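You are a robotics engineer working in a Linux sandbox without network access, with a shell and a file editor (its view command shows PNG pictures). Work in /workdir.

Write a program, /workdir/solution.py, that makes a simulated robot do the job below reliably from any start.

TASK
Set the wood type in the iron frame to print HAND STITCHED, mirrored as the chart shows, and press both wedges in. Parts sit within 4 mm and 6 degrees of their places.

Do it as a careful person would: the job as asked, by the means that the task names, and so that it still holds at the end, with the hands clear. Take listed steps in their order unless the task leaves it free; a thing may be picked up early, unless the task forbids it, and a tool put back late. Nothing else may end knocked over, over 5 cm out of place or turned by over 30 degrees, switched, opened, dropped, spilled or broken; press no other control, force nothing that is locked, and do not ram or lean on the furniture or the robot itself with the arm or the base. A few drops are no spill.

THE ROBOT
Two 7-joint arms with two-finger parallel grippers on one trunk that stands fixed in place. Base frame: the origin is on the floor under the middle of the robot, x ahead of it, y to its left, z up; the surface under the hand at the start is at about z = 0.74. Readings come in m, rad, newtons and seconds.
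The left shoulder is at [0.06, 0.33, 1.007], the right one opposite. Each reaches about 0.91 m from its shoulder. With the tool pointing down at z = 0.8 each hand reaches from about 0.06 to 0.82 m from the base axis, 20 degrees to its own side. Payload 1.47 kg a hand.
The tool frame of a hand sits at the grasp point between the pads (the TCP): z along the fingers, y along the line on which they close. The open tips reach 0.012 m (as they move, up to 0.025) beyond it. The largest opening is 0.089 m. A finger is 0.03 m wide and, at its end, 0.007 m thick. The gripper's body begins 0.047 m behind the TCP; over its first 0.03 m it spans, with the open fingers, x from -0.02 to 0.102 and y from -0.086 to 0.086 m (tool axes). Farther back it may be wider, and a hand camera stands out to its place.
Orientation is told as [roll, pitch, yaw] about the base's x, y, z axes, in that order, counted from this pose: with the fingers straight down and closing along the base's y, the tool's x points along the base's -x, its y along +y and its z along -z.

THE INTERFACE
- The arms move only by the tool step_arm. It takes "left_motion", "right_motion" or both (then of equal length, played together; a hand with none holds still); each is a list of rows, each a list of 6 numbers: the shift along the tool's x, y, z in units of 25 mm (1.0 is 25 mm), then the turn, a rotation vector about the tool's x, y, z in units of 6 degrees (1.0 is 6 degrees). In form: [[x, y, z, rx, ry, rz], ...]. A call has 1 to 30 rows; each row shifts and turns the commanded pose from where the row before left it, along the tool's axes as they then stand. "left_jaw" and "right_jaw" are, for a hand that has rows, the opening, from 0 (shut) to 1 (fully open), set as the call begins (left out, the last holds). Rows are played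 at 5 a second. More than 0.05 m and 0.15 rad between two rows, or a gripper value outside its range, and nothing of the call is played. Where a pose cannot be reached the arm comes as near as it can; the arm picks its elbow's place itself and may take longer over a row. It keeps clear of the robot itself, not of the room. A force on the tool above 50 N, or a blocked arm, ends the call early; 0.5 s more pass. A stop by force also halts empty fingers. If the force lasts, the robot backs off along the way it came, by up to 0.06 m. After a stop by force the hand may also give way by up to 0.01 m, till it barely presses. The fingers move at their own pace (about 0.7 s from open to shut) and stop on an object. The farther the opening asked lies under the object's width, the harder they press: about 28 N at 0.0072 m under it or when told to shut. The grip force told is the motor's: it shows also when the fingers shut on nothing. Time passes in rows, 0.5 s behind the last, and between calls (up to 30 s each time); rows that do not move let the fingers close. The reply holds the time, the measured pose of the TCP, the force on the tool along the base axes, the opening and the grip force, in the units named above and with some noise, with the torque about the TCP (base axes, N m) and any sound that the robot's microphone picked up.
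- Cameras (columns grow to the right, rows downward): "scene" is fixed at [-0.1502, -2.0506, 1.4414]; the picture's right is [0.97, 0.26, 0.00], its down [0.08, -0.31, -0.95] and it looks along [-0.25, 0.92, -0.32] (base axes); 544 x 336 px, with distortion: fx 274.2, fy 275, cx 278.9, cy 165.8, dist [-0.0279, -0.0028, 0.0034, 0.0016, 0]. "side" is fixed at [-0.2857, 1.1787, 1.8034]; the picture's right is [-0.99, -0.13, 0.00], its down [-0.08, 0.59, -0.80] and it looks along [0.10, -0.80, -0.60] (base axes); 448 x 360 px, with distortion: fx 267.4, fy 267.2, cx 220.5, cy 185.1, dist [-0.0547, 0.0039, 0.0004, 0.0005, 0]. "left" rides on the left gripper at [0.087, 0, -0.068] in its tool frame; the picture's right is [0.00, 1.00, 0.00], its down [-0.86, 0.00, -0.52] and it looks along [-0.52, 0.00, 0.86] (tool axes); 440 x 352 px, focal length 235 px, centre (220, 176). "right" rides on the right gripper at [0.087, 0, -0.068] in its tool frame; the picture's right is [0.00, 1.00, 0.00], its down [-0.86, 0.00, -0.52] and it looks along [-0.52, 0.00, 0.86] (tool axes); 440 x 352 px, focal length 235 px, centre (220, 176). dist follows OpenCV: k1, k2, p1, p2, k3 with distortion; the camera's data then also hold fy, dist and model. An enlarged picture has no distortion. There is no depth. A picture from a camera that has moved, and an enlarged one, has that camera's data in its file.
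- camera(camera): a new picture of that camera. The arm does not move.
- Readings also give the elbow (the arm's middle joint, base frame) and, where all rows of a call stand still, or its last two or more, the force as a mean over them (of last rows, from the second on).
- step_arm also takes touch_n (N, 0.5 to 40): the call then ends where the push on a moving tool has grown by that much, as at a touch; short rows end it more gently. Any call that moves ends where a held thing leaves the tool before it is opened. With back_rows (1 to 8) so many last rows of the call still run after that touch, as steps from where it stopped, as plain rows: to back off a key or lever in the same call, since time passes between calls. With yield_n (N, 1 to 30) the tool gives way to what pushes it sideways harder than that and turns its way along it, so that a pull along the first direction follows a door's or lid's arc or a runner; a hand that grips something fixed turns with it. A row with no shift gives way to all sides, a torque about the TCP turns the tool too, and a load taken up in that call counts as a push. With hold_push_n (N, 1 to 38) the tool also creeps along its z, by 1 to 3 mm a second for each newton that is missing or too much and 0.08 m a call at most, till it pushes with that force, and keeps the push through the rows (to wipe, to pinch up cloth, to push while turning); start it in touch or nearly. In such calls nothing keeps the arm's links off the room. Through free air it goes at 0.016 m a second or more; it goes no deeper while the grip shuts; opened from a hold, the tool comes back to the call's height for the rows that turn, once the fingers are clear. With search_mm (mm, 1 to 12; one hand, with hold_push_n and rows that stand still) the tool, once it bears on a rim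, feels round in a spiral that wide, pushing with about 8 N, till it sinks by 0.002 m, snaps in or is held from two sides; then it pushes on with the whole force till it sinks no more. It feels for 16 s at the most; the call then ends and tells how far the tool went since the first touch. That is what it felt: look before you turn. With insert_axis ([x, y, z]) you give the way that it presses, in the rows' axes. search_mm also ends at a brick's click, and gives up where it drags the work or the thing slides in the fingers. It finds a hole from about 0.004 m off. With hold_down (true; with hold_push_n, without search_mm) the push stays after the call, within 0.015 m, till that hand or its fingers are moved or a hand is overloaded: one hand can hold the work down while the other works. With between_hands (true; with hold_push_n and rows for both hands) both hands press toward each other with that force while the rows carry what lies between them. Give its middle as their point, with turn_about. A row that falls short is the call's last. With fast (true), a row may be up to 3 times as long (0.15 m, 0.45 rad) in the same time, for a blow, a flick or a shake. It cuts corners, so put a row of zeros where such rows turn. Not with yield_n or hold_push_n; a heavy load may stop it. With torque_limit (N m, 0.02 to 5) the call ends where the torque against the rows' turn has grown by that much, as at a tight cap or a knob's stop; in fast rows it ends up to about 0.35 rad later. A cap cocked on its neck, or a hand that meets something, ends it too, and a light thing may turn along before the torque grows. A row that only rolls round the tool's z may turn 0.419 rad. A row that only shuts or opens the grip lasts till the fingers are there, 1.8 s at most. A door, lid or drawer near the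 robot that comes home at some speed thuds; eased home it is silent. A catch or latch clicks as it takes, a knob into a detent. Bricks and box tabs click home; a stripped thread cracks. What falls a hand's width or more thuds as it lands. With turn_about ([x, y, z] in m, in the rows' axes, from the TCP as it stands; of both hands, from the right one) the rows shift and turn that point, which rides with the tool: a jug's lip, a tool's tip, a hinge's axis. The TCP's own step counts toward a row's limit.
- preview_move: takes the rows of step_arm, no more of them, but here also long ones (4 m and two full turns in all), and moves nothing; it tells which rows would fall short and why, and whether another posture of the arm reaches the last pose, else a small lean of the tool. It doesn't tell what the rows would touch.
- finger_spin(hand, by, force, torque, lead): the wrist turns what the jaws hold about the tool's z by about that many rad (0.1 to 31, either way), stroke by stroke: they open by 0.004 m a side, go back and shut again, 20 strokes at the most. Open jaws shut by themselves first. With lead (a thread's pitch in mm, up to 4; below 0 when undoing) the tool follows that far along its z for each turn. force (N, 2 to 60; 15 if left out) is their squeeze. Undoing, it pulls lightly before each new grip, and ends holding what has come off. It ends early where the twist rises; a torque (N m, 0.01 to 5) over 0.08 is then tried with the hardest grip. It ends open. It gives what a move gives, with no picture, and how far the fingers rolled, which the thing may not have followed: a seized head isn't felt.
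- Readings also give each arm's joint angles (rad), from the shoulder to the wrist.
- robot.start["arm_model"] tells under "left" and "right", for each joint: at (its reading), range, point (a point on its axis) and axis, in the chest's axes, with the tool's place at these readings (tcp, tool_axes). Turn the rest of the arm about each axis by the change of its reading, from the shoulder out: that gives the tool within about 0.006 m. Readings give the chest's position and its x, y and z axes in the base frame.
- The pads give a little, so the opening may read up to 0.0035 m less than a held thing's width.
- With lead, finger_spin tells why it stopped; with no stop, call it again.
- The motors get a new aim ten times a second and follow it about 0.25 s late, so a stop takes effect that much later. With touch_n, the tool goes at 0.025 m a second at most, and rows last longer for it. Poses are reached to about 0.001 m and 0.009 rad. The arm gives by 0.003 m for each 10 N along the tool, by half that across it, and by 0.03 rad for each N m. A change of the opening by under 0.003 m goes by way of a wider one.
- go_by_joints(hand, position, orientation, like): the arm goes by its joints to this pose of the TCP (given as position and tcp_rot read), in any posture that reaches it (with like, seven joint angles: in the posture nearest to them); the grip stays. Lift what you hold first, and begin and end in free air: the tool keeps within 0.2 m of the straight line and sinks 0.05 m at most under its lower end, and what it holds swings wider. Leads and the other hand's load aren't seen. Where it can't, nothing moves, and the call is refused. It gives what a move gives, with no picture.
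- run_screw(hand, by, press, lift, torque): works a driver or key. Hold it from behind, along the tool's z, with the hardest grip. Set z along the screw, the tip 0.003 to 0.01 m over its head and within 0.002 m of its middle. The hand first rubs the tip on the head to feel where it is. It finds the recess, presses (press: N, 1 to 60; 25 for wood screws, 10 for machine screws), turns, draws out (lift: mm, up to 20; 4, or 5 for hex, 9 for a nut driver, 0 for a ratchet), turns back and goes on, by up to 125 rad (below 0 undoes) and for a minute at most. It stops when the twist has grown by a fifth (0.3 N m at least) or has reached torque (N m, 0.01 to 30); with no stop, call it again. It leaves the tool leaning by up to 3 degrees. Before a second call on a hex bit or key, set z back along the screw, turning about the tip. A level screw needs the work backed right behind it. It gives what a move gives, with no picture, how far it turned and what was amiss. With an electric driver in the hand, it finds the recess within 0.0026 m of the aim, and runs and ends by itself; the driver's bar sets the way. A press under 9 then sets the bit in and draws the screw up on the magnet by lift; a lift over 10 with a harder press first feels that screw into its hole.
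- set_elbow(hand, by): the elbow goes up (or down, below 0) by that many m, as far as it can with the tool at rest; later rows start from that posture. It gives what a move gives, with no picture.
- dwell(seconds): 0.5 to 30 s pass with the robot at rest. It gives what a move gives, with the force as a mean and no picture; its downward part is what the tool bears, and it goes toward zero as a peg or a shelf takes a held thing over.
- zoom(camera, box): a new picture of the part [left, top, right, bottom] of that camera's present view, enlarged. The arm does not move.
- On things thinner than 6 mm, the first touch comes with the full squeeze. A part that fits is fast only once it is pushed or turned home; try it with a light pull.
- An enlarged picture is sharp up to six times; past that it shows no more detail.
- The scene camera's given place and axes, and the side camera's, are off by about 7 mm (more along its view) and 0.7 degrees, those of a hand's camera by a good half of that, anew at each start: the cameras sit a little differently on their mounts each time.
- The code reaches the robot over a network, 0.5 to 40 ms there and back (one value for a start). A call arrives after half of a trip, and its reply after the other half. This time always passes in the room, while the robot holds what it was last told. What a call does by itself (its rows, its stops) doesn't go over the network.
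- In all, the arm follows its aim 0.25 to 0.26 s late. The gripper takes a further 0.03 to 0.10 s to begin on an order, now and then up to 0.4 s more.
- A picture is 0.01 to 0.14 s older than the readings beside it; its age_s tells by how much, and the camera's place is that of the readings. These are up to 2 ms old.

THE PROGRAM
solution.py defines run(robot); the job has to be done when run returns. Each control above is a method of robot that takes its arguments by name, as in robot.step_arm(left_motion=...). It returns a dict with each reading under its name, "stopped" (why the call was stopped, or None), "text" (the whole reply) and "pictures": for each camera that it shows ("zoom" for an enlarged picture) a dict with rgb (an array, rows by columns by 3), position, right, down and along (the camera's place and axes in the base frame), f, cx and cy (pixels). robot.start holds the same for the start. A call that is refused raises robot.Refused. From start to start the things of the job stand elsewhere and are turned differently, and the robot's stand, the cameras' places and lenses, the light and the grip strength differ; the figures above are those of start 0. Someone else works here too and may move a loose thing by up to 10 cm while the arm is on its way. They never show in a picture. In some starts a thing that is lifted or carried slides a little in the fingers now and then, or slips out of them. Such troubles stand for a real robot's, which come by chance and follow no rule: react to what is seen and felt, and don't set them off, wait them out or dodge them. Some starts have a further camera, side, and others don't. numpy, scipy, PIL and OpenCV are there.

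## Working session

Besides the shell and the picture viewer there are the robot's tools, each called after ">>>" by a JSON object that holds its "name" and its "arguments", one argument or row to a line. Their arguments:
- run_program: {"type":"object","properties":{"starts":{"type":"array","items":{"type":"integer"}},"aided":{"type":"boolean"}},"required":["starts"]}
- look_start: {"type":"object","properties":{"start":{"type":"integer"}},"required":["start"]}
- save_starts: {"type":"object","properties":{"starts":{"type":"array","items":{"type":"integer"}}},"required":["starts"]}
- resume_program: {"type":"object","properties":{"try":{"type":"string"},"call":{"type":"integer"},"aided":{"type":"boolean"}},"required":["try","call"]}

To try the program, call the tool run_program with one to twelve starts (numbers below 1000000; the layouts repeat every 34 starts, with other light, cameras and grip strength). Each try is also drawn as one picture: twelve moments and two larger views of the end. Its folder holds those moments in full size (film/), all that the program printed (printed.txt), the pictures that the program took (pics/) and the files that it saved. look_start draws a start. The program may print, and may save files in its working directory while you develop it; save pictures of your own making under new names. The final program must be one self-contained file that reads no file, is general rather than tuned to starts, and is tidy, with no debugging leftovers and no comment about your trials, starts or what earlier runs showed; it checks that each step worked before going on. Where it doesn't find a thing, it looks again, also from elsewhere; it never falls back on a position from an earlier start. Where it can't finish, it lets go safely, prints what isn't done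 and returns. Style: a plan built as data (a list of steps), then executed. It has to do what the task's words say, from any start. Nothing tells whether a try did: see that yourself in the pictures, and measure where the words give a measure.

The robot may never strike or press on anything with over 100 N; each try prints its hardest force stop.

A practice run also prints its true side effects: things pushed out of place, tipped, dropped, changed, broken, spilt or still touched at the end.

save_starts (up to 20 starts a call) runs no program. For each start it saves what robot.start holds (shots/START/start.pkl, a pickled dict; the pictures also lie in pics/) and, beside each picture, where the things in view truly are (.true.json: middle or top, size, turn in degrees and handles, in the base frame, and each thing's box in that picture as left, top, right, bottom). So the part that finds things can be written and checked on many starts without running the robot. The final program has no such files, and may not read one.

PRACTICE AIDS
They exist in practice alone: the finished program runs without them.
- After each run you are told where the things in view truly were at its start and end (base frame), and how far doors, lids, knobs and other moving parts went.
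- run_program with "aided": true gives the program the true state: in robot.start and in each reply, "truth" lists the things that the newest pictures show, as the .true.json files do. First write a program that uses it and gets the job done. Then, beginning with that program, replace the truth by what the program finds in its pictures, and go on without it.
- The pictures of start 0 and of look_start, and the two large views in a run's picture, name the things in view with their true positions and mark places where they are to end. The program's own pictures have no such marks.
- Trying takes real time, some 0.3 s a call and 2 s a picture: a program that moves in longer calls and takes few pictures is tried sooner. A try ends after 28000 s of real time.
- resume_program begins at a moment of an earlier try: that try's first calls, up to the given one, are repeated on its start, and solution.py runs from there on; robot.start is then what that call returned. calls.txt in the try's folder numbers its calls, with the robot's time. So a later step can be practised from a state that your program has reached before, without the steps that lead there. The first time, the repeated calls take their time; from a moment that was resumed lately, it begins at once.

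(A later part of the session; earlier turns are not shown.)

```bash
cd /workdir && cat src/e_gwedge.py src/e_scene.py src/f_hand.py
```

```text
# ---------------------------------------------------------------- the wedges

def ring(radius, z):
    angles = np.linspace(0, 2 * np.pi, 16, endpoint=False)
    return np.c_[radius * np.cos(angles), radius * np.sin(angles), np.full(16, z)]


WEDGE_HALF = np.array([8, 12, 17]) * MM
# The corners of a wedge's body, which tapers to its foot, and of its knob, counted from the middle of the whole.
WEDGE_BODY = np.r_[grid([-5, 5], [-10, 10], [-17]), grid([-7.8, 7.8], [-12, 12], [-11, 1])] * MM
WEDGE_KNOB = np.r_[ring(7.3, 6.7), ring(7.5, 15.2), ring(6.4, 17)] * MM
# Every way that a wedge can lie, in steps of about fifteen degrees.
WEDGE_TURNS = Rotation.from_euler("ZYZ", [
    (yaw, tilt, roll) for tilt in range(0, 121, 15) for roll in range(0, 180, 15)
    for yaw in np.linspace(0, 360, int(24 * np.sin(np.radians(tilt))) + 1, endpoint=False)], degrees=True).as_matrix()


class Wedge(Part):
    """A brass wedge; z runs from its foot to its knob, y along its long side."""

    name = "wedge"
    sure = True
    lead = 0.0

    def __init__(self, position, axes):
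        super().__init__(position, axes, WEDGE_HALF)

    @property
    def credit(self):
        return self.support

    def skin(self):
        shares = np.linspace(0, 1, 5)[:, None, None, None]
        between = shares * WEDGE_BODY[:, None] + (1 - shares) * WEDGE_BODY
        return self.to_base(np.r_[between.reshape(-1, 3), WEDGE_KNOB])

    def boxes(self):
        return [box_between(self, np.array(low) * MM, np.array(high) * MM)
                for low, high in (([-8, -12, -15], [8, 12, 1]), ([-7, -7, 1], [7, 7, 17]))]

    def edges(self, view):
        """Points on the outlines of the body and the knob, as shares of the half sizes, and their directions."""
        outlines = []
        for corners in (WEDGE_BODY, WEDGE_KNOB):
            pixels = view.project(self.to_base(corners)).astype(np.float32)
            order = cv2.convexHull(pixels, returnPoints=False)[:, 0]
            runs = np.roll(corners[order], -1, 0) - corners[order]
            marks = np.r_[0, np.cumsum(np.linalg.norm(runs, axis=1))]
            steps = np.arange(0.0009, marks[-1], 0.0018)
            side = np.searchsorted(marks, steps) - 1
            tangents = unit(runs[side])
            outlines.append((corners[order][side] + tangents * (steps - marks[side])[:, None], tangents, pixels[order]))
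        front, (points, tangents, _) = outlines[::-1] if self.to_local(view.position)[2] > 0 else outlines
        shown = np.array([cv2.pointPolygonTest(front[2], tuple(pixel), True) < -2
                          for pixel in view.project(self.to_base(points))])
        return np.r_[front[0], points[shown]] / self.half, np.r_[front[1], tangents[shown]]

    def read(self, views, others, trust=0.0):
        return self


def painted(view, shapes):
    """A mask of the view in which the outlines of these sets of corners are filled."""
    mask = np.zeros(view.clear.shape, np.uint8)
    for corners in shapes:
        cv2.fillConvexPoly(mask, cv2.convexHull(view.project(corners).astype(np.int32)), 1)
    return mask > 0


def brass_evidence(view, scene):
    """For each pixel: 1 where unexplained brass shows, -1 where it does not, 0 where the view cannot tell."""
    smooth = cv2.blur(view.rgb, (3, 3))
    _, green, blue = cv2.split(log_colour(smooth) - view.wood)
    frame = scene.frame
    on_grey = painted(view, [box.corners(-MM) for box in scene.trays + frame.boxes()])
    evidence = np.clip((green - blue - np.where(on_grey, np.float32(0.05), np.float32(0.28))) / 0.12, -1, 1)
    evidence[(smooth[..., 0] > 222) & (evidence < 0)] = 0
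    label = painted(view, [frame.to_base(grid([-0.031, 0.031], LABEL_Y + np.array([-7, 7]) * MM, [0]))])
    known = painted(view, [box.corners(0.7 * MM) for part in scene.parts for box in part.boxes()])
    evidence[(view.clear == 0) | known | label] = 0
    return evidence


def wedge_near(evidence, point, others):
    """The wedge near the point that covers most brass and fits the edges best, or None."""
    views = [view for view in evidence if view.shows(view.project(point))]
    if len(views) < 2:
        return None
    shifts = grid(*[np.arange(-12, 13, 1.5)] * 2, np.arange(-15, 16, 1.5))
    cells = grid(*[np.arange(-40, 41)] * 2)[:, ::-1] * MM
    scores = np.zeros((len(shifts), len(WEDGE_TURNS)), np.float32)
    for view in views:
        ray = unit(point - view.position)
        across = unit(np.cross(ray, view.axes[:, 0]))
        plane = np.array([across, np.cross(ray, across)])
        pixels = view.project(point + cells @ plane)
        patch = (sample(evidence[view], pixels) * view.shows(pixels)).reshape(81, 81)
        shadows = np.zeros((len(WEDGE_TURNS), 41, 41), np.uint8)
        for corners in (WEDGE_BODY, WEDGE_KNOB):
            flat = np.round((corners * 0.97 / MM @ (plane @ WEDGE_TURNS).transpose(0, 2, 1) + 20) * 8).astype(np.int32)
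            for shadow, outline in zip(shadows, flat):
                cv2.fillConvexPoly(shadow, cv2.convexHull(outline), 1, shift=3)
        offsets = np.clip(np.round(shifts @ plane.T).astype(int) + 20, 0, 40)
        used, index = np.unique(offsets, axis=0, return_inverse=True)
        windows = np.lib.stride_tricks.sliding_window_view(patch, (41, 41))[used[:, 1], used[:, 0]]
        scores += (windows.reshape(len(used), -1) @ shadows.reshape(len(shadows), -1).T.astype(np.float32))[index]
    positions, scores = point + shifts[scores.argmax(0)] * MM, scores.max(0)
    near = [box for box in others if box.distance(point) < 0.07]
    reaches = 2.2 * MM, 1.5 * MM, MM, 0.8 * MM
    wedges = []
    for _ in range(6):
        position, axes = positions[scores.argmax()], WEDGE_TURNS[scores.argmax()]
        scores[(WEDGE_TURNS[:, :, 2] @ axes[:, 2] > 0.9) & (np.abs(WEDGE_TURNS[:, :, 0] @ axes[:, 0]) > 0.9)] = -np.inf
        wedges.append(fit_part(Wedge(position, axes), views, reaches, near))
    best = None
    for _ in range(4):
        wedge = max((w for w in wedges if rests(w, near, 3 * MM)), key=lambda w: w.credit, default=None)
        if wedge is best:
            break
        best = wedge
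        wedges = [best] + [fit_part(Wedge(best.position, best.axes @ turn_by(nudge)), views, reaches, near)
                           for nudge in np.r_[np.eye(3), -np.eye(3)] * [0.15, 0.15, 0.25] if best.credit < 0.66]
    return best


def find_wedges(views, scene, wanted):
    """Adds the wedges that the views show within the wanted area. Returns the places where brass fits no wedge."""
    cells = grid(Bench.XS, Bench.YS, [PART_LEVEL])
    barred = ~wanted(cells)
    puzzles = []
    evidence = None
    for _ in range(5):
        evidence = evidence or {view: brass_evidence(view, scene) for view in views}
        total, seen = np.zeros((2, len(cells)), np.float32)
        for view, brass in evidence.items():
            pixels = view.project(cells)
            shown = view.shows(pixels)
            total += shown * np.maximum(sample(brass, pixels), 0)
            seen += shown
        density = cv2.GaussianBlur((total / np.maximum(seen, 2)).reshape(len(Bench.XS), -1), (0, 0), 3).ravel()
        density[barred] = 0
        if density.max() < 0.42:
            break
        point = cells[density.argmax()]
        wedge = wedge_near(evidence, point, scene.boxes())
        barred |= np.linalg.norm(cells - point, axis=1) < 0.016
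        if wedge and wedge.credit > CREDIBLE:
            scene.parts.append(wedge.level())
            evidence = None
        else:
            puzzles.append(point)
    return puzzles


# ---------------------------------------------------------------- the scene

TABLE = Box([0.6, 0, TABLE_Z - 0.2], np.eye(3), [1, 1.5, 0.2])


def locate_trays(bench, views):
    """The trays as whole boxes."""
    pale = bench.pale.copy()
    trays = []
    for _ in range(2):
        score, x, y, yaw = bench.match(pale, TRAY_HALF, range(-90, 90, 3))
        if score > 0.55:
            tray = Box([x, y, TABLE_Z + TRAY_HEIGHT / 2], spin(Z, yaw), [*TRAY_HALF, TRAY_HEIGHT / 2])
            trays.append(fit_part(tray, views, (4 * MM, 2 * MM, MM), spread=SLIDING))
            pale[tray.distance(bench.cells) < 5 * MM] = 0
    return trays


def tray_boxes(tray):
    """A tray as solid boxes: its floor and its four rims."""
    x, y, z = tray.half
    rims = [([-x, -y], [x, TRAY_RIM - y]), ([-x, y - TRAY_RIM], [x, y]),
            ([-x, -y], [TRAY_RIM - x, y]), ([x - TRAY_RIM, -y], [x, y])]
    return ([box_between(tray, [-x, -y, -z], [x, y, TRAY_FLOOR - z])]
            + [box_between(tray, [*low, -z], [*high, z]) for low, high in rims])


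def locate_chart(bench, trays):
    """The leaning chart as a solid box, found by its white foot; None where that is out of sight."""
    pale = bench.pale * (bench.seen > 0)
    for tray in trays:
        pale[tray.distance(bench.cells + Z * 0.01) < 0.025] = 0
    span = np.arange(-90, 91) * bench.CELL
    offsets = grid(span, span, [0]).reshape(len(span), len(span), 3)
    found = []
    for yaw in np.radians(range(-40, 41, 2)):
        behind, aside, _ = np.moveaxis(offsets @ spin(Z, yaw), -1, 0)
        kernel = (np.abs(aside) < CHART_HALF_WIDTH) * (np.abs(behind) < 0.012) * np.sign(behind)
        scores = cv2.filter2D(pale.astype(np.float32), -1, (kernel / (kernel > 0).sum()).astype(np.float32),
                              borderType=cv2.BORDER_CONSTANT) * (bench.cells[..., 0] > 0.55)
        found.append((scores.max(), *bench.cells.reshape(-1, 3)[scores.argmax(), :2], yaw))
    score, x, y, yaw = max(found)
    if score < 0.45:
        return None
    foot = Box([x, y, TABLE_Z], spin(Z, yaw) @ spin(Y, -CHART_SLOPE), np.zeros(3))
    side = CHART_HALF_WIDTH + 0.01 + (1 - score) * 0.2
    return box_between(foot, [-0.01, -side, -0.2], [0.32, side, 0])


class Slot:
    """A piece's place in the forme. Type is packed against the right end; a wedge fills what is left."""

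    def __init__(self, row, index):
        self.row, self.index, self.name = row, index, FORME[row][index]
        right = CHANNEL_HALF[0] - sum(WIDTH[name] for name in FORME[row][:index]) * MM
        left, height = right - WIDTH[self.name] * MM, TYPE_HEIGHT
        if self.name == "wedge":
            left, height = -CHANNEL_HALF[0], 2 * WEDGE_HALF[2]
        self.place = np.array([(left + right) / 2, ROW_Y[row], height / 2 - CHANNEL_DEPTH])
        self.turns = spin(Z, [0, np.pi] if self.name == "wedge" else [0])

    def __str__(self):
        return f"{self.name} (place {self.index + 1} from the right in the {self.row} row)"

    def holds(self, part, frame):
        close = (np.abs(frame.to_local(part.position) - self.place) < np.array([3.5, 2, 2]) * MM).all()
        return (part.name == self.name and close
                and angle_between(frame.axes @ self.turns, part.axes).min() < np.radians(5))


SLOTS = {row: [Slot(row, index) for index in range(len(names))] for row, names in FORME.items()}


class Scene:
    """What stands on the bench, as far as it has been seen. misses are tool poses at which a move went wrong."""

    def __init__(self):
        self.frame = self.chart = None
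        self.trays, self.parts, self.misses = [], [], []

    def obstacles(self, but=None):
        """All boxes but the table and the trays' floors."""
        return (self.frame.boxes() + [rim for tray in self.trays for rim in tray_boxes(tray)[1:]]
                + [self.chart] * (self.chart is not None)
                + [box for part in self.parts if part is not but for box in part.boxes()])

    def boxes(self, but=None):
        return [TABLE] + [tray_boxes(tray)[0] for tray in self.trays] + self.obstacles(but)

    @property
    def ceiling(self):
        """The height above which the hands are clear of all parts."""
        return max([TABLE_Z + 0.05] + [part.corners()[:, 2].max() for part in self.parts]) + 15 * MM

    def on_frame(self):
        return [part for part in self.parts if self.frame.covers(part.skin(), -2 * MM).any()]

    def move_frame(self, frame):
        """Gives the frame a new place; what lies on it goes along."""
        for part in self.on_frame() if self.frame else []:
            if self.frame.covers(part.position, 0):
                part.position = frame.to_base(self.frame.to_local(part.position))
                part.axes = frame.axes @ self.frame.axes.T @ part.axes
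        self.frame = frame

    def row(self, row):
        """The pieces that are set in this row, from its right end up to the first gap."""
        pieces = (next((part for part in self.parts if slot.holds(part, self.frame)), None) for slot in SLOTS[row])
        return list(itertools.takewhile(bool, pieces))

    def loose(self):
        """The parts that are neither set nor known as spare letters."""
        done = [part for row in FORME for part in self.row(row)]
        return [part for part in self.parts if part not in done and not (part.name in SPARES and part.sure)]

    def strays(self):
        """What lies in or on the frame without being set there."""
        done = [part for row in FORME for part in self.row(row)]
        return [part for part in self.on_frame() if part not in done]


# ---------------------------------------------------------------- the arms

STRAIGHTEST_ELBOW = 0.62


class Arm:
    """One arm's joints: the forward model, and postures with the elbow up for many poses at once."""

    def __init__(self, start, name):
        model = start["arm_model"][name]
        chest = np.array(start["chest position"])
        self.side = 1 if name == "left" else -1
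        self.at = np.array(model["at"])
        self.limits = np.array(model["range"])
        self.limits[3, 0] = STRAIGHTEST_ELBOW
        self.points = np.array(model["point"]) + chest
        self.axes = unit(np.array(model["axis"]))
        self.tcp = np.array(model["tcp"]) + chest
        self.tool = Rotation.from_matrix(np.array(model["tool_axes"]).T).as_matrix()
        self.shoulder = self.points[0]

    def forward(self, joints):
        """The tool's positions and axes, and each joint's points and axes."""
        turn, shift = np.tile(np.eye(3), (len(joints), 1, 1)), np.zeros((len(joints), 3))
        points, axes = [], []
        for i in range(7):
            points.append(turn @ self.points[i] + shift)
            axes.append(turn @ self.axes[i])
            turn = turn @ spin(self.axes[i], joints[:, i] - self.at[i])
            shift = points[-1] - turn @ self.points[i]
        return turn @ self.tcp + shift, turn @ self.tool, np.stack(points, 1), np.stack(axes, 1)

    def solve(self, positions, tools, seed=None):
        """Joint angles for the poses, and their least distance from a limit (below 0: out of reach)."""
        if seed is None:
            away = positions - 0.2 * tools[:, :, 2] - self.shoulder
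            joints = np.tile([0.0, 0.3, 0.0, 1.4, 0.0, 1.1, 0.0], (len(positions), 1))
            joints[:, 0] = -self.side * np.arctan2(away[:, 1], away[:, 0])
            _, now, _, axes = self.forward(joints)
            x_now, x_aim = now[:, :, 0], tools[:, :, 0]
            joints[:, 6] = np.arctan2((np.cross(x_now, x_aim) * axes[:, 6]).sum(1), (x_now * x_aim).sum(1))
        else:
            joints = seed.copy()
        free = np.array([1, 1, 0.05, 1, 1, 1, 1])
        for _ in range(20 if seed is None else 8):
            position, tool, points, axes = self.forward(joints)
            miss = np.concatenate([positions - position, 0.2 * turn_between(tool, tools)], 1)
            slopes = np.concatenate([np.cross(axes, position[:, None] - points), 0.2 * axes], 2) * free[:, None]
            gram = slopes.transpose(0, 2, 1) @ slopes + 1e-4 * np.eye(6)
            step = (slopes @ np.linalg.solve(gram, miss[..., None]))[..., 0] * free
            joints += step * np.minimum(1, 0.4 / (np.abs(step).max(1, keepdims=True) + 1e-9))
        if seed is None:
            joints[:, 6] = wrap(joints[:, 6])
        room = np.minimum(joints - self.limits[:, 0], self.limits[:, 1] - joints).min(1)
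        return joints, np.where(np.linalg.norm(miss, axis=1) < MM, room, -1.0)


class Hand:
    """One hand with its camera: moves, readings and pictures. load is the part it holds, in the tool's frame."""

    def __init__(self, robot, name):
        self.robot = robot
        self.name = name
        self.arm = Arm(robot.start, name)
        self.reply = robot.start
        self.mount = np.zeros(9)
        self.wood = None
        self.load = self.grip = None
        self.off_centre = [0.0]
        self.snaps = 0

    def reading(self, name):
        return np.array(self.reply[f"{self.name}_{name}"])

    @property
    def pose(self):
        return (self.reading("position") + self.mount[6:],
                Rotation.from_euler("xyz", self.reading("tcp_rot")).as_matrix() @ TOOL_DOWN)

    @property
    def opening(self):
        return float(self.reading("grip_width"))

    @property
    def held(self):
        """The load where it is in the room."""
        position, tool = self.pose
        return self.load.at(position + tool @ self.load.position, tool @ self.load.axes)

    def note_held(self, part):
        """Takes the part as the load. The pads square and centre it, so a steady offset across them is the camera's."""
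        position, tool = self.pose
        axes = tool.T @ part.axes
        self.load = part.at((part.position - position) @ tool, least_turn(axes @ self.grip.turn[:, 1], Y) @ axes)
        self.load.position[1] = np.median(self.off_centre)

    def look_at_load(self):
        """Sees how the load sits between the fingers now. Returns the view."""
        position, tool = self.pose
        view = self.view(2, self.held.position)
        seen = fit_held(self.held, view, tool)
        if seen:
            self.off_centre.append((seen.position - position) @ tool[:, 1])
            self.note_held(seen)
        return view

    def pose_for(self, position, axes):
        """The tool pose that gives the load this pose."""
        tool = axes @ self.load.axes.T
        return position - tool @ self.load.position, tool

    def play(self, rows, opening=None, **options):
        if opening is not None:
            options[self.name + "_jaw"] = float(np.clip(opening / FULL_OPENING, 0, 1))
        options[self.name + "_motion"] = np.asarray(rows, float).tolist()
        self.reply = self.robot.step_arm(**options)
        self.snaps += any("heard" in line and "snap" in line for line in self.reply["text"].splitlines())
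        return self.reply["stopped"]

    def rest(self, rows=1, opening=None, **options):
        return self.play(np.zeros((rows, 6)), opening, **options)

    def follow(self, positions, tools, **options):
        """Moves the tool through these poses, one to a row. Returns why it stopped early, or None."""
        start, axes = self.pose
        before = np.r_[[axes], tools[:-1]]
        shifts = np.einsum("nc,nck->nk", np.diff(np.r_[[start], positions], axis=0), before)
        turns = Rotation.from_matrix(before.transpose(0, 2, 1) @ tools).as_rotvec()
        rows = np.r_[np.c_[shifts / ROW_SHIFT, turns / ROW_TURN], np.zeros((1, 6))]
        for first in range(0, len(rows), 30):
            if self.play(rows[first:first + 30], **options):
                return self.reply["stopped"]
        return None

    def glide(self, position, tool=None, pace=0.025, **options):
        """Moves the tool along a straight line, pace metres a row. Returns why it stopped early, or None."""
        start, axes = self.pose
        turn = turn_between(axes, axes if tool is None else tool)
        count = int(max(np.linalg.norm(position - start) / pace, np.linalg.norm(turn) / 0.1)) + 1
        shares = np.linspace(0, 1, count + 1)[1:, None]
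        return self.follow(start + shares * (position - start), turn_by(shares * turn) @ axes, **options)

    def swing(self, position, tool):
        """Goes by the joints, high over the bench."""
        joints = self.arm.solve(position[None], tool[None])[0][0]
        self.reply = self.robot.go_by_joints(
            hand=self.name, position=(position - self.mount[6:]).tolist(), like=joints.tolist(),
            orientation=Rotation.from_matrix(tool @ TOOL_DOWN).as_euler("xyz").tolist())
        self.rest(1, FULL_OPENING)

    def raise_elbow(self):
        """Brings the elbow back on top where it has drifted to one side."""
        _, pitch, swivel, *_ = self.reading("joint angles")
        if abs(np.sin(pitch) * swivel) > 0.15:
            self.reply = self.robot.set_elbow(hand=self.name, by=0.1)

    def view(self, zoom, point=None):
        """The camera's whole field, made sharp by enlarged tiles: everywhere, or only round the point."""
        whole = self.robot.camera(camera=self.name)["pictures"][self.name]
        corners = grid(range(zoom), range(zoom)) * PICTURE
        if point is not None:
            pixel = View(whole, self.mount, self.opening, self.wood).project(point)
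            corners = [np.clip(np.round(pixel * zoom - PICTURE / 2), 0, PICTURE * (zoom - 1))]
        boxes = [(np.r_[corner, corner + PICTURE] / zoom).tolist() for corner in corners]
        tiles = [self.robot.zoom(camera=self.name, box=box)["pictures"]["zoom"] for box in boxes]
        gap = self.opening + (3 * MM if self.load else 0)
        return View(stitch(whole, tiles, zoom), self.mount, gap, self.wood)
```

```bash
cd /workdir && cat src/g_plan.py src/h_bench.py
```

```text
# ---------------------------------------------------------------- room for the hand

def hand_shape(width, opening, load=None):
    """The hand as boxes along the tool's axes (middles, half sizes), its fingers anywhere between two openings."""
    tip, near, far = np.array([finger_reach(width), width / 2, opening / 2]) / MM
    finger = np.array([[[-15, near, tip - 20], [15, far + 7, tip]],
                       [[-15, near, tip - 45], [15, far + 14, tip - 18]],
                       [[-17, near, -50], [17, far + 30, tip - 38]]])
    body = [[[-20, -86, -77], [102, 86, -47]], [[-45, -60, -200], [110, 60, -77]]]
    spans = np.r_[finger, finger * [1, -1, 1], body] * MM
    if load:
        spans = np.r_[spans, [[load.corners().min(0), load.corners().max(0)]]]
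    return spans.mean(1), np.abs(spans[:, 1] - spans[:, 0]) / 2


def lowest(shape, tools):
    """How far above the TCP the shape's lowest point lies."""
    up = tools[..., 2, :]
    return (up @ shape[0].T - np.abs(up) @ shape[1].T).min(-1)


def way_out(tool):
    """The direction closest to straight up in which open fingers slide off a part."""
    return unit(Z - tool[:, 1] * tool[2, 1])


def clearance(shape, positions, tool, boxes):
    """How far the shape stays from the boxes, for each position of the tool, by the best separating plane."""
    if not boxes:
        return np.ones(len(positions))
    middles, halves = shape
    sides = np.array([box.axes.T for box in boxes]) @ tool
    own = np.broadcast_to(np.eye(3), sides.shape)
    crossed = np.cross(own[:, :, None], sides[:, None]).reshape(-1, 9, 3)
    crossed[np.linalg.norm(crossed, axis=2) < 1e-3] = X
    normals = np.concatenate([own, sides, unit(crossed)], 1)
    radii = np.einsum("bnk,bk->bn", np.abs(normals @ sides.transpose(0, 2, 1)), [box.half for box in boxes])
    middle = np.einsum("bnc,bc->bn", normals, np.array([box.position for box in boxes]) @ tool)
    apart = (middle[..., None] - normals @ middles.T) - (normals @ (positions @ tool).T).transpose(2, 0, 1)[..., None]
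    return (np.abs(apart) - radii[..., None] - np.abs(normals) @ halves.T).max(2).min((1, 2))


def within_reach(shape, position, tool, boxes):
    """The boxes that the shape could meet if the tool moved a little from this pose."""
    return [box for box in boxes if box.distance(position) < 0.25
            and clearance(shape, position[None], tool, [box])[0] < 0.04]


def crowding(room, margin):
    """What it costs to work with so little room."""
    return np.where(room < margin, np.inf, (np.maximum(4.5 * MM - room, 0) / (2.2 * MM)) ** 2)


def postures(arm, positions, tools, scene):
    """The arm's joints for the poses, and a cost that is infinite where it cannot work there."""
    joints, room = arm.solve(positions, tools)
    room = np.minimum(room, arm.solve(positions + 0.06 * Z, tools, joints)[1])
    wrists = arm.forward(joints)[2][:, 4]
    fine = (room > 0.15) & (wrists[:, 2] > TABLE_Z + 0.125) & (positions[:, 1] * arm.side > -0.25)
    if scene.chart:
        fine &= scene.chart.distance(wrists) > 0.07
    costs = np.where(fine, 3 * np.maximum(0.4 - room, 0), np.inf)
    for position, tool in scene.misses:
        costs += (np.linalg.norm(positions - position, axis=1) < 0.03) * (1 + 3 * (angle_between(tools, tool) < 0.2))
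    return joints, costs


def look_pose(target, distance, heading, slant):
    """The tool pose whose camera looks at the target from that distance, slanting from straight down."""
    tool = spin(Z, heading) @ spin(Y, CAMERA_LEAN - slant) @ TOOL_DOWN
    return target - tool @ (CAMERA_AXES[:, 2] * distance + CAMERA_AT), tool


def viewpoints(arm, point, distance, scene, first_heading):
    """Up to four safe poses, with their joints, that see the point from directions as different as can be."""
    headings, slants = grid(first_heading + np.radians(range(0, 360, 15)), [0.8, 0.55, 0.3, 0.1]).T
    positions, tools = look_pose(point, distance, headings, slants)
    joints, costs = postures(arm, positions, tools, scene)
    shape = hand_shape(0.03, FULL_OPENING)
    fine = np.isfinite(costs) & (positions[:, 2] + lowest(shape, tools) > scene.ceiling)
    for i in np.flatnonzero(fine) if scene.chart else []:
        fine[i] = clearance(shape, positions[i:i + 1], tools[i], [scene.chart])[0] > 0.02
    rays = tools @ CAMERA_AXES[:, 2]
    apart = np.where(fine, 2 + slants, 0)
    chosen = []
    while len(chosen) < 4 and apart.max() > 0.15:
        chosen.append(apart.argmax())
        apart = np.minimum(apart, np.linalg.norm(rays - rays[chosen[-1]], axis=1))
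    return [(positions[i], tools[i], joints[i]) for i in sorted(chosen, key=lambda i: joints[i, 6])]


def course(hand, position, tool, joints, shape, scene, pace):
    """Poses, one to a row, that lead through free air to this pose; None where the chart or the reach forbids it.

    The hand keeps its lowest point on a straight line, or bows towards the shoulder, and turns as its joints would.
    """
    start, axes = hand.pose
    now = hand.reading("joint angles")
    floors = start[2] + lowest(shape, axes), position[2] + lowest(shape, tool)
    inward = unit(hand.arm.shoulder - (start + position) / 2)

    def path(shares, arch):
        seeds = now + shares[:, None] * (joints - now)
        tools = hand.arm.forward(seeds)[1]
        tools[0], tools[-1] = axes, tool
        places = start + shares[:, None] * (position - start)
        places[:, 2] = np.interp(shares, [0, 1], floors) - lowest(shape, tools)
        return places + arch * np.sin(np.pi * shares)[:, None] * inward, tools, seeds

    fine = np.linspace(0, 1, 41)
    for arch in (0, 0.05, 0.1, 0.16, 0.24):
        places, tools, seeds = path(fine, arch)
        room = [clearance(shape, p[None], t, [scene.chart] * (scene.chart is not None))[0]
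                for p, t in zip(places, tools)]
        if min(room) >= min(0.02, room[0] - MM, room[-1] - MM) and hand.arm.solve(places, tools, seeds)[1].min() > -0.2:
            steps = np.maximum(np.linalg.norm(np.diff(places, axis=0), axis=1) / pace,
                               angle_between(tools[:-1], tools[1:]) / 0.135)
            rows = np.r_[0, np.cumsum(steps + 1e-6)]
            places, tools, _ = path(np.interp(np.linspace(0, rows[-1], int(rows[-1]) + 2), rows, fine), arch)
            return places[1:], tools[1:]
    return None


# ---------------------------------------------------------------- picking and placing

# A way to hold a part: the tool's axes and a choice of places for the TCP, both in the part's frame, with their costs.
Grip = namedtuple("Grip", "turn width offsets costs")
# A grip that this hand can take from this opening and in this posture.
Hold = namedtuple("Hold", "hand grip opening joints")
# Poses that all have the same face up, with their costs; final ones lie in the forme.
Stance = namedtuple("Stance", "positions axes costs final")
# One pick and place. end is the part where it is put, joints the posture there.
Transfer = namedtuple("Transfer", "cost hold offset end joints final")

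MOST_TILT = np.radians(63)
RELEASE_GAP = 7 * MM
HEADINGS = np.radians(range(0, 360, 30))


def pinches(middle, half, across):
    """The grips that close along this direction on a box about the middle, with the pads well on its faces."""
    along_face = np.cross(across, np.roll(across, 1) if across[2] else Z)
    sides = np.array([along_face, np.cross(across, along_face)])
    spans = np.linalg.norm(sides * half, axis=1)
    width = 2 * np.linalg.norm(across * half)
    face = grid(*np.linspace(-0.92, 0.92, 12) * spans[:, None]) @ sides
    tips = grid(np.arange(-36, 37, 2), [0], np.arange(-27, 16, 2)) * MM
    for sign, angle in itertools.product((1, -1), np.radians(range(0, 360, 15))):
        along = spin(across, angle) @ along_face
        turn = np.column_stack([np.cross(sign * across, along), sign * across, along])
        x, _, z = np.moveaxis(face @ turn - tips[:, None], -1, 0)
        covered = (np.abs(x) < 14 * MM) & (z < -MM) & (z > -28 * MM)
        contact = covered.mean(1) * 4 * spans.prod() / MM ** 2
        lever = np.linalg.norm(covered @ face, axis=1) / np.maximum(covered.sum(1), 1)
        costs = 90 / np.maximum(contact, 1) + lever / 0.02 + np.abs(tips[:, 0]) / 0.06
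        keep = (contact > 38) & (z.min(1) > -60 * MM) & (tips[:, 2] < (face @ turn)[:, 2].max())
        yield Grip(turn, width, middle + (tips[keep] - finger_reach(width) * Z) @ turn.T, costs[keep])


@functools.cache
def grips_for(name):
    """Every grip on two opposite faces of a piece, or on a wedge's body or knob."""
    if name != "wedge":
        return [grip for across in np.eye(3) for grip in pinches(np.zeros(3), size_of(name) / 2, across)]
    body = Box([0, 0, -5 * MM], np.eye(3), np.array([7.8, 12, 6]) * MM)
    grips = [grip for across in (X, Y) for grip in pinches(body.position, body.half, across)]
    for across in spin(Z, np.radians([45, 135])) @ X:
        for turn, width, offsets, costs in pinches(12 * MM * Z, np.array([7.4, 7.4, 5]) * MM, across):
            keep = clearance(hand_shape(width, width), offsets, turn, [body]) > 1.5 * MM
            keep &= np.abs(offsets @ turn[:, 0] - 12 * MM * turn[2, 0]) < 11 * MM
            grips += [Grip(turn, width, offsets[keep], costs[keep] + 4)] * bool(keep.any())
    return grips


def tilt_of(tool):
    return np.arccos(np.clip(-tool[2, 2], -1, 1))


def holds_for(part, hands, scene, boxes, margin):
    """The ways in which the hands can take the part from where it lies among these boxes."""
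    boxes = [box for box in boxes if box.distance(part.position) < 0.2]
    grips = [grip for grip in grips_for(part.name)
             if tilt_of(part.axes @ grip.turn) < MOST_TILT and abs(part.axes[2] @ grip.turn[:, 1]) < 0.72]
    tools = part.axes @ np.array([grip.turn for grip in grips])
    middles = part.to_base([grip.offsets[grip.costs.argmin()] for grip in grips])
    reached = [(hand, *postures(hand.arm, middles, tools, scene)) for hand in hands]
    holds = []
    for i, (grip, tool) in enumerate(zip(grips, tools)):
        able = [(hand, joints[i], costs[i]) for hand, joints, costs in reached if np.isfinite(costs[i])]
        near = within_reach(hand_shape(grip.width, grip.width + 0.01), middles[i], tool, boxes) if able else []
        for slack, worry in ((10 * MM, 0), (5 * MM, 1.5)) if able else ():
            shape = hand_shape(grip.width, grip.width + slack)
            offsets, costs = grip.offsets, grip.costs + worry + (tilt_of(tool) / 0.6) ** 2 + 4 * tool[2, 1] ** 2
            room = np.ones(len(offsets))
            for step in (0, 12 * MM, 28 * MM):
                room = np.minimum(room, clearance(shape, part.to_base(offsets) + way_out(tool) * step, tool, near))
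                offsets, costs, room = offsets[room >= margin], costs[room >= margin], room[room >= margin]
            costs = costs + crowding(room, margin)
            holds += [Hold(hand, Grip(grip.turn, grip.width, offsets, costs + cost), grip.width + slack, joints)
                      for hand, joints, cost in able if len(offsets)]
    return holds


def present_hold(hand):
    """The hold that the hand has on its load."""
    turn = hand.load.axes.T
    grip = Grip(turn, hand.grip.width, -(turn @ hand.load.position)[None], np.zeros(1))
    return Hold(hand, grip, hand.opening, hand.reading("joint angles"))


def is_buried(part, scene):
    """Whether another part lies over this one."""
    over = [box for other in scene.parts if other is not part for box in other.boxes()]
    room = clearance((np.zeros((1, 3)), part.half[None]), part.position + np.outer([0, 6, 14], Z) * MM, part.axes, over)
    return room.min() < min(room[0], 0) - 2.5 * MM


def slot_stance(slot, frame):
    count = len(slot.turns)
    return Stance(np.tile(frame.to_base(slot.place), (count, 1)), frame.axes @ slot.turns, np.zeros(count), True)


def open_spots(part, hands, scene, goal, but):
    """Level spots in the open and well within the bench's edges, with their costs as a stop on the way to the goal."""
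    spots = grid(np.arange(0.3, 0.8, 0.015), np.arange(-0.5, 0.5, 0.015), [TABLE_Z])
    for tray in scene.trays:
        spots[tray.distance(spots + 0.01 * Z) < 0, 2] += TRAY_FLOOR
    things = [box.corners() for box in scene.trays + scene.frame.boxes()] + [[p.position] for p in scene.parts]
    borders = ConvexHull(np.concatenate(things)[:, :2]).equations
    inside = (spots[:, :2] @ borders[:, :2].T + borders[:, 2]).max(1) < -0.025
    room = np.min([box.distance(spots + 2 * MM * Z) for box in scene.obstacles(but)], 0) - part.half.max()
    arm = min((hand.arm for hand in hands), key=lambda arm: np.linalg.norm(goal - arm.shoulder))
    stretch = np.linalg.norm((spots - arm.shoulder)[:, :2], axis=1)
    costs = (3 * (np.linalg.norm(spots - part.position, axis=1) + np.linalg.norm(spots - goal, axis=1)
                  - np.linalg.norm(goal - part.position))
             + 60 * np.maximum(0.06 - room, 0) + 40 * np.clip(stretch - 0.62, 0, 0.1)
             + 4 * (spots[:, 1] * arm.side < -0.2))
    costs[~inside | (room < 0.022)] = np.inf
    chosen, left = [], costs.copy()
    while len(chosen) < 20 and np.isfinite(left.min()):
        chosen.append(left.argmin())
        left[np.linalg.norm(spots - spots[chosen[-1]], axis=1) < 0.05] = np.inf
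    return spots[chosen], costs[chosen]


def work_left(part):
    """A guess at what it still costs to set a part that rests like this."""
    return 7 + 10 * (1 - np.round(part.axes[2, 2]))


def open_stances(part, hands, scene, goal, but=None):
    """The ways to put the part down in the open, one for each face that it can rest on."""
    spots, costs = open_spots(part, hands, scene, goal, but)
    spot, heading = grid(range(len(spots)), range(len(HEADINGS))).astype(int).T
    stances = []
    for up in (Z, X, -X) if part.name == "wedge" else (Z, X, -X, Y, -Y, -Z):
        axes = spin(Z, HEADINGS) @ least_turn(up, Z)
        awkward = 0.25 * angle_between(axes, scene.frame.axes) if up[2] > 0 else 0.6 * (1 + axes[:, 0, 2])
        stances.append(Stance(spots[spot] + Z * (np.abs(up) @ part.half), axes[heading],
                              costs[spot] + awkward[heading], False))
    return stances if len(spots) else []


def transfers(part, holds, stances, scene, boxes, margin):
    """Ways to bring the part from these holds into these stances, the promising ones first."""
    pairs = []
    for hold, stance in itertools.product(holds, stances):
        tool = stance.axes[0] @ hold.grip.turn
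        tilt = tilt_of(tool)
        if tilt < (np.radians(35) if stance.final else MOST_TILT + 0.1) and abs(tool[2, 1]) < 0.1:
            cost = 3 + (tilt / (0.16 if stance.final else 0.6)) ** 2
            ahead = 0 if stance.final else work_left(part.at(part.position, stance.axes[0]))
            pairs.append((cost + ahead + hold.grip.costs.min(), cost, hold, stance))
    for _, cost, hold, stance in sorted(pairs, key=lambda pair: pair[0]):
        turn, width, offsets, grip_costs = hold.grip
        shape = hand_shape(width, width + RELEASE_GAP)
        tools = stance.axes @ turn
        middles = stance.positions + stance.axes @ offsets[grip_costs.argmin()]
        joints, costs = postures(hold.hand.arm, middles, tools, scene)
        costs += stance.costs + 0.15 * np.abs(joints - hold.joints).max(1)
        for i in np.argsort(costs)[:min(10, np.isfinite(costs).sum())]:
            near = within_reach(shape, middles[i], tools[i], boxes)
            room = clearance(shape, stance.positions[i] + offsets @ stance.axes[i].T, tools[i], near)
            total = grip_costs + crowding(room, margin)
            if np.isfinite(total.min()):
                yield Transfer(cost + costs[i] + total.min(), hold, offsets[total.argmin()],
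                               part.at(stance.positions[i], stance.axes[i]), joints[i], stance.final)
                break


def best_transfer(part, holds, stances, scene, margin):
    """The best of the first few ways to bring the part into one of the stances, or None."""
    found = itertools.islice(transfers(part, holds, stances, scene, scene.boxes(but=part), margin), 5)
    return min(found, key=lambda move: move.cost + (0 if move.final else work_left(move.end)), default=None)


def plan_transfers(part, slot, hands, scene, margin):
    """A cheap series of transfers that ends with the part in the slot; empty if none is found."""
    boxes, goal = scene.boxes(but=part), slot_stance(slot, scene.frame)
    order = itertools.count()
    queue = [(0, next(order), part, [])]
    for _ in range(12):
        if not queue:
            break
        _, _, state, moves = heapq.heappop(queue)
        if moves and moves[-1].final:
            return moves
        holds = holds_for(state, hands, scene, boxes, margin)
        found = list(itertools.islice(transfers(state, holds, [goal], scene, boxes, margin), 5))
        if min((move.cost for move in found), default=np.inf) > 10:
            stances = open_stances(state, hands, scene, goal.positions[0], but=part)
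            found += itertools.islice(transfers(state, holds, stances, scene, boxes, margin), 5)
        for move in found:
            cost = sum(step.cost for step in moves + [move]) + (0 if move.final else 1.3 * work_left(move.end))
            heapq.heappush(queue, (cost, next(order), move.end, moves + [move]))
    return next((moves for *_, moves in sorted(queue) if moves[-1].final), [])


# ---------------------------------------------------------------- getting about and looking round

PARKING = np.array([0.36, 0.48, 1.02])
FACING_OUT = spin(Z, np.pi) @ TOOL_DOWN
SURVEY_SPOTS = [(x, 0.41) for x in (0.34, 0.47, 0.6, 0.73)] + [(x, 0.12) for x in (0.73, 0.6, 0.47, 0.34)]
HOVER = 0.06
# How far round a place to look: for a thing that has stayed there, for one that may have gone, or everywhere.
CLOSE_BY, ROUND_ABOUT, EVERYWHERE = 0.035, 0.125, np.inf


class Setback(Exception):
    """Something did not go as planned. If it has a place, that place has to be looked at again."""

    def __init__(self, reason, place=None, radius=CLOSE_BY):
        super().__init__(reason)
        self.place, self.radius = place, radius


class Scout:
    """Brings the hands about through free air, one at a time, and keeps the scene up to date with their cameras."""

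    def __init__(self, robot):
        self.hands = [Hand(robot, name) for name in ("left", "right")]
        self.scene = Scene()
        self.puzzles = []
        self.headings = itertools.count(np.pi, 0.9)

    def rise(self, hand):
        """Lifts the hand, and what it holds, above everything on the bench."""
        position, tool = hand.pose
        way = Z if hand.load else way_out(tool)
        lack = self.scene.ceiling - position[2] - lowest(hand_shape(hand.opening, hand.opening, hand.load), tool)
        if lack > 3 * MM:
            hand.glide(position + way * lack / way[2], pace=0.012)

    def travel(self, hand, position, tool, joints, opening=None):
        """Brings the tool to a pose above the parts; the other hand makes way."""
        for other in self.hands:
            if other is not hand:
                self.park(other)
        self.fly(hand, position, tool, joints, opening)

    def fly(self, hand, position, tool, joints, opening):
        self.rise(hand)
        widths = sorted([hand.opening, opening or hand.opening])
        path = course(hand, position, tool, joints, hand_shape(*widths, hand.load), self.scene,
                      0.03 if hand.load else 0.045)
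        stopped = "there is no free way" if path is None else hand.follow(*path, opening=opening)
        if hand.load and hand.opening < hand.grip.width - 6 * MM:
            hand.load = None
            raise Setback("the load slipped out", hand.pose[0], ROUND_ABOUT)
        if stopped or np.linalg.norm(hand.pose[0] - position) > 8 * MM or angle_between(hand.pose[1], tool) > 0.08:
            self.scene.misses.append((position, tool))
            raise Setback(f"the {hand.name} hand did not get through: {stopped}")

    def hover(self, hand, place, tool, joints, opening=None):
        """Brings the tool to where it can come straight down to this pose."""
        way = Z if hand.load else way_out(tool)
        width = opening or hand.opening
        lack = self.scene.ceiling - place[2] - lowest(hand_shape(width, width, hand.load), tool)
        self.travel(hand, place + way * max(HOVER, lack / way[2]), tool, joints, opening)

    def park(self, hand):
        """Takes the empty hand out of the way, and into a good posture."""
        spot = PARKING * [1, hand.arm.side, 1]
        if np.linalg.norm(hand.pose[0] - spot) < 0.02:
            return
        if hand.pose[0][2] < 0.95:
            self.rise(hand)
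            position = hand.pose[0]
            inward = (hand.arm.shoulder - position) * [1, 1, 0]
            hand.glide(position + inward * max(1 - 0.45 / np.linalg.norm(inward), 0) + Z * max(0.95 - position[2], 0),
                       pace=0.04)
        hand.swing(spot, FACING_OUT)

    def views_of(self, hand, point, distance, look):
        """What look() gives from up to four sides of the point."""
        views = []
        for position, tool, joints in viewpoints(hand.arm, point, distance, self.scene, next(self.headings)):
            self.travel(hand, position, tool, joints, FULL_OPENING)
            views.append(look())
        return views

    def survey(self):
        """Looks over the whole bench, finds the frame and the furniture, and sets the cameras right by the frame."""
        scene, views = self.scene, []
        for hand in self.hands:
            self.park(hand)
        for hand in self.hands:
            for x, y in SURVEY_SPOTS:
                hand.swing(*look_pose(np.array([x, y * hand.arm.side, TABLE_Z]), 0.32, np.pi, 0))
                views.append(hand.view(3))
            hand.wood = np.median([view.wood for view in views[-len(SURVEY_SPOTS):]], 0)
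            self.park(hand)
        bench = Bench(views, TABLE_Z + FRAME_HEIGHT)
        frame = locate_frame(bench)
        if frame is None:
            raise Setback("the frame is not in sight")
        scene.trays = locate_trays(bench, views)
        scene.chart = locate_chart(Bench(views, TABLE_Z), scene.trays)
        close = [view for hand in self.hands
                 for view in self.views_of(hand, frame.position, 0.22, functools.partial(hand.view, 2))]
        over = [view for view in views if view.shows(view.project(frame.position))]
        frame, share = fit_frame(frame, over + close, np.array([12, 12, 8, 5, 3, 2, 1.2, 1.2]) * MM,
                                 mounts=[hand.mount for hand in self.hands])
        for view in views + close:
            view.refresh()
        if share < 0.4:
            raise Setback("the frame is not seen clearly")
        scene.move_frame(frame)
        scene.trays = locate_trays(Bench(views, TABLE_Z + FRAME_HEIGHT), views)
        self.puzzles = self.take_stock(views + close, frame.position, EVERYWHERE)

    def explore(self, place, radius):
        """Looks at a place from several sides, and takes stock there."""
        if radius == EVERYWHERE:
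            return self.survey()
        point = np.r_[place[:2], PART_LEVEL]
        for hand in sorted(self.hands, key=lambda hand: np.linalg.norm(hand.arm.shoulder - point)):
            views = self.views_of(hand, point, 0.16 + radius, functools.partial(
                hand.view, 3, point if radius <= CLOSE_BY else None))
            if len(views) > 1:
                if self.scene.frame.covers(point, radius):
                    self.sight_frame(views)
                self.puzzles = self.take_stock(views, point, radius) + self.puzzles
                return

    def sight_frame(self, views, load=None):
        """Follows the frame where it has shifted."""
        others = [box for part in self.scene.parts + [load] * bool(load) for box in part.boxes()]
        for reaches in ([3, 2, 1.2, 1.2], [10, 8, 5, 3, 2, 1.2, 1.2]):
            frame, share = fit_frame(self.scene.frame, views, np.array(reaches) * MM, others)
            if share > 0.4:
                return self.scene.move_frame(frame)
        raise Setback("the frame is not where it was", self.scene.frame.position, EVERYWHERE)

    def confirm(self, part, views, spread=SLIDING):
        """Whether the views show the part at about its place; if so it takes over what they show."""
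        others = self.scene.boxes(but=part)
        seen = fit_part(copy.copy(part), views, np.array([3, 2, 1.2, 0.8]) * MM, others, spread)
        seen.read(views, others, trust=min(part.lead, 25))
        packed = any(slot.holds(seen, self.scene.frame) for row in SLOTS.values() for slot in row)
        if seen.credit < (0.35 if packed else CREDIBLE):
            return False
        vars(part).update(vars(seen.level()))
        return True

    def take_stock(self, views, point, radius):
        """Brings the parts round the point up to date. Returns the places that stay unexplained."""
        def wanted(points):
            free = True if scene.chart is None else scene.chart.distance(points) > 0
            return free & (np.linalg.norm((points - point)[..., :2], axis=-1) < radius) & (np.abs(points[..., 1]) < 0.6)

        scene = self.scene
        for part in [part for part in scene.parts if wanted(part.position)]:
            if not (part.sure and self.confirm(part, views, ANY_WAY)):
                scene.parts.remove(part)
        puzzles = find_blocks(views, scene, wanted)
        puzzles = find_wedges(views, scene, wanted) + puzzles
        for part in scene.parts:
            if wanted(part.position) and radius < EVERYWHERE:
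                part.just_seen = True
        return puzzles
```

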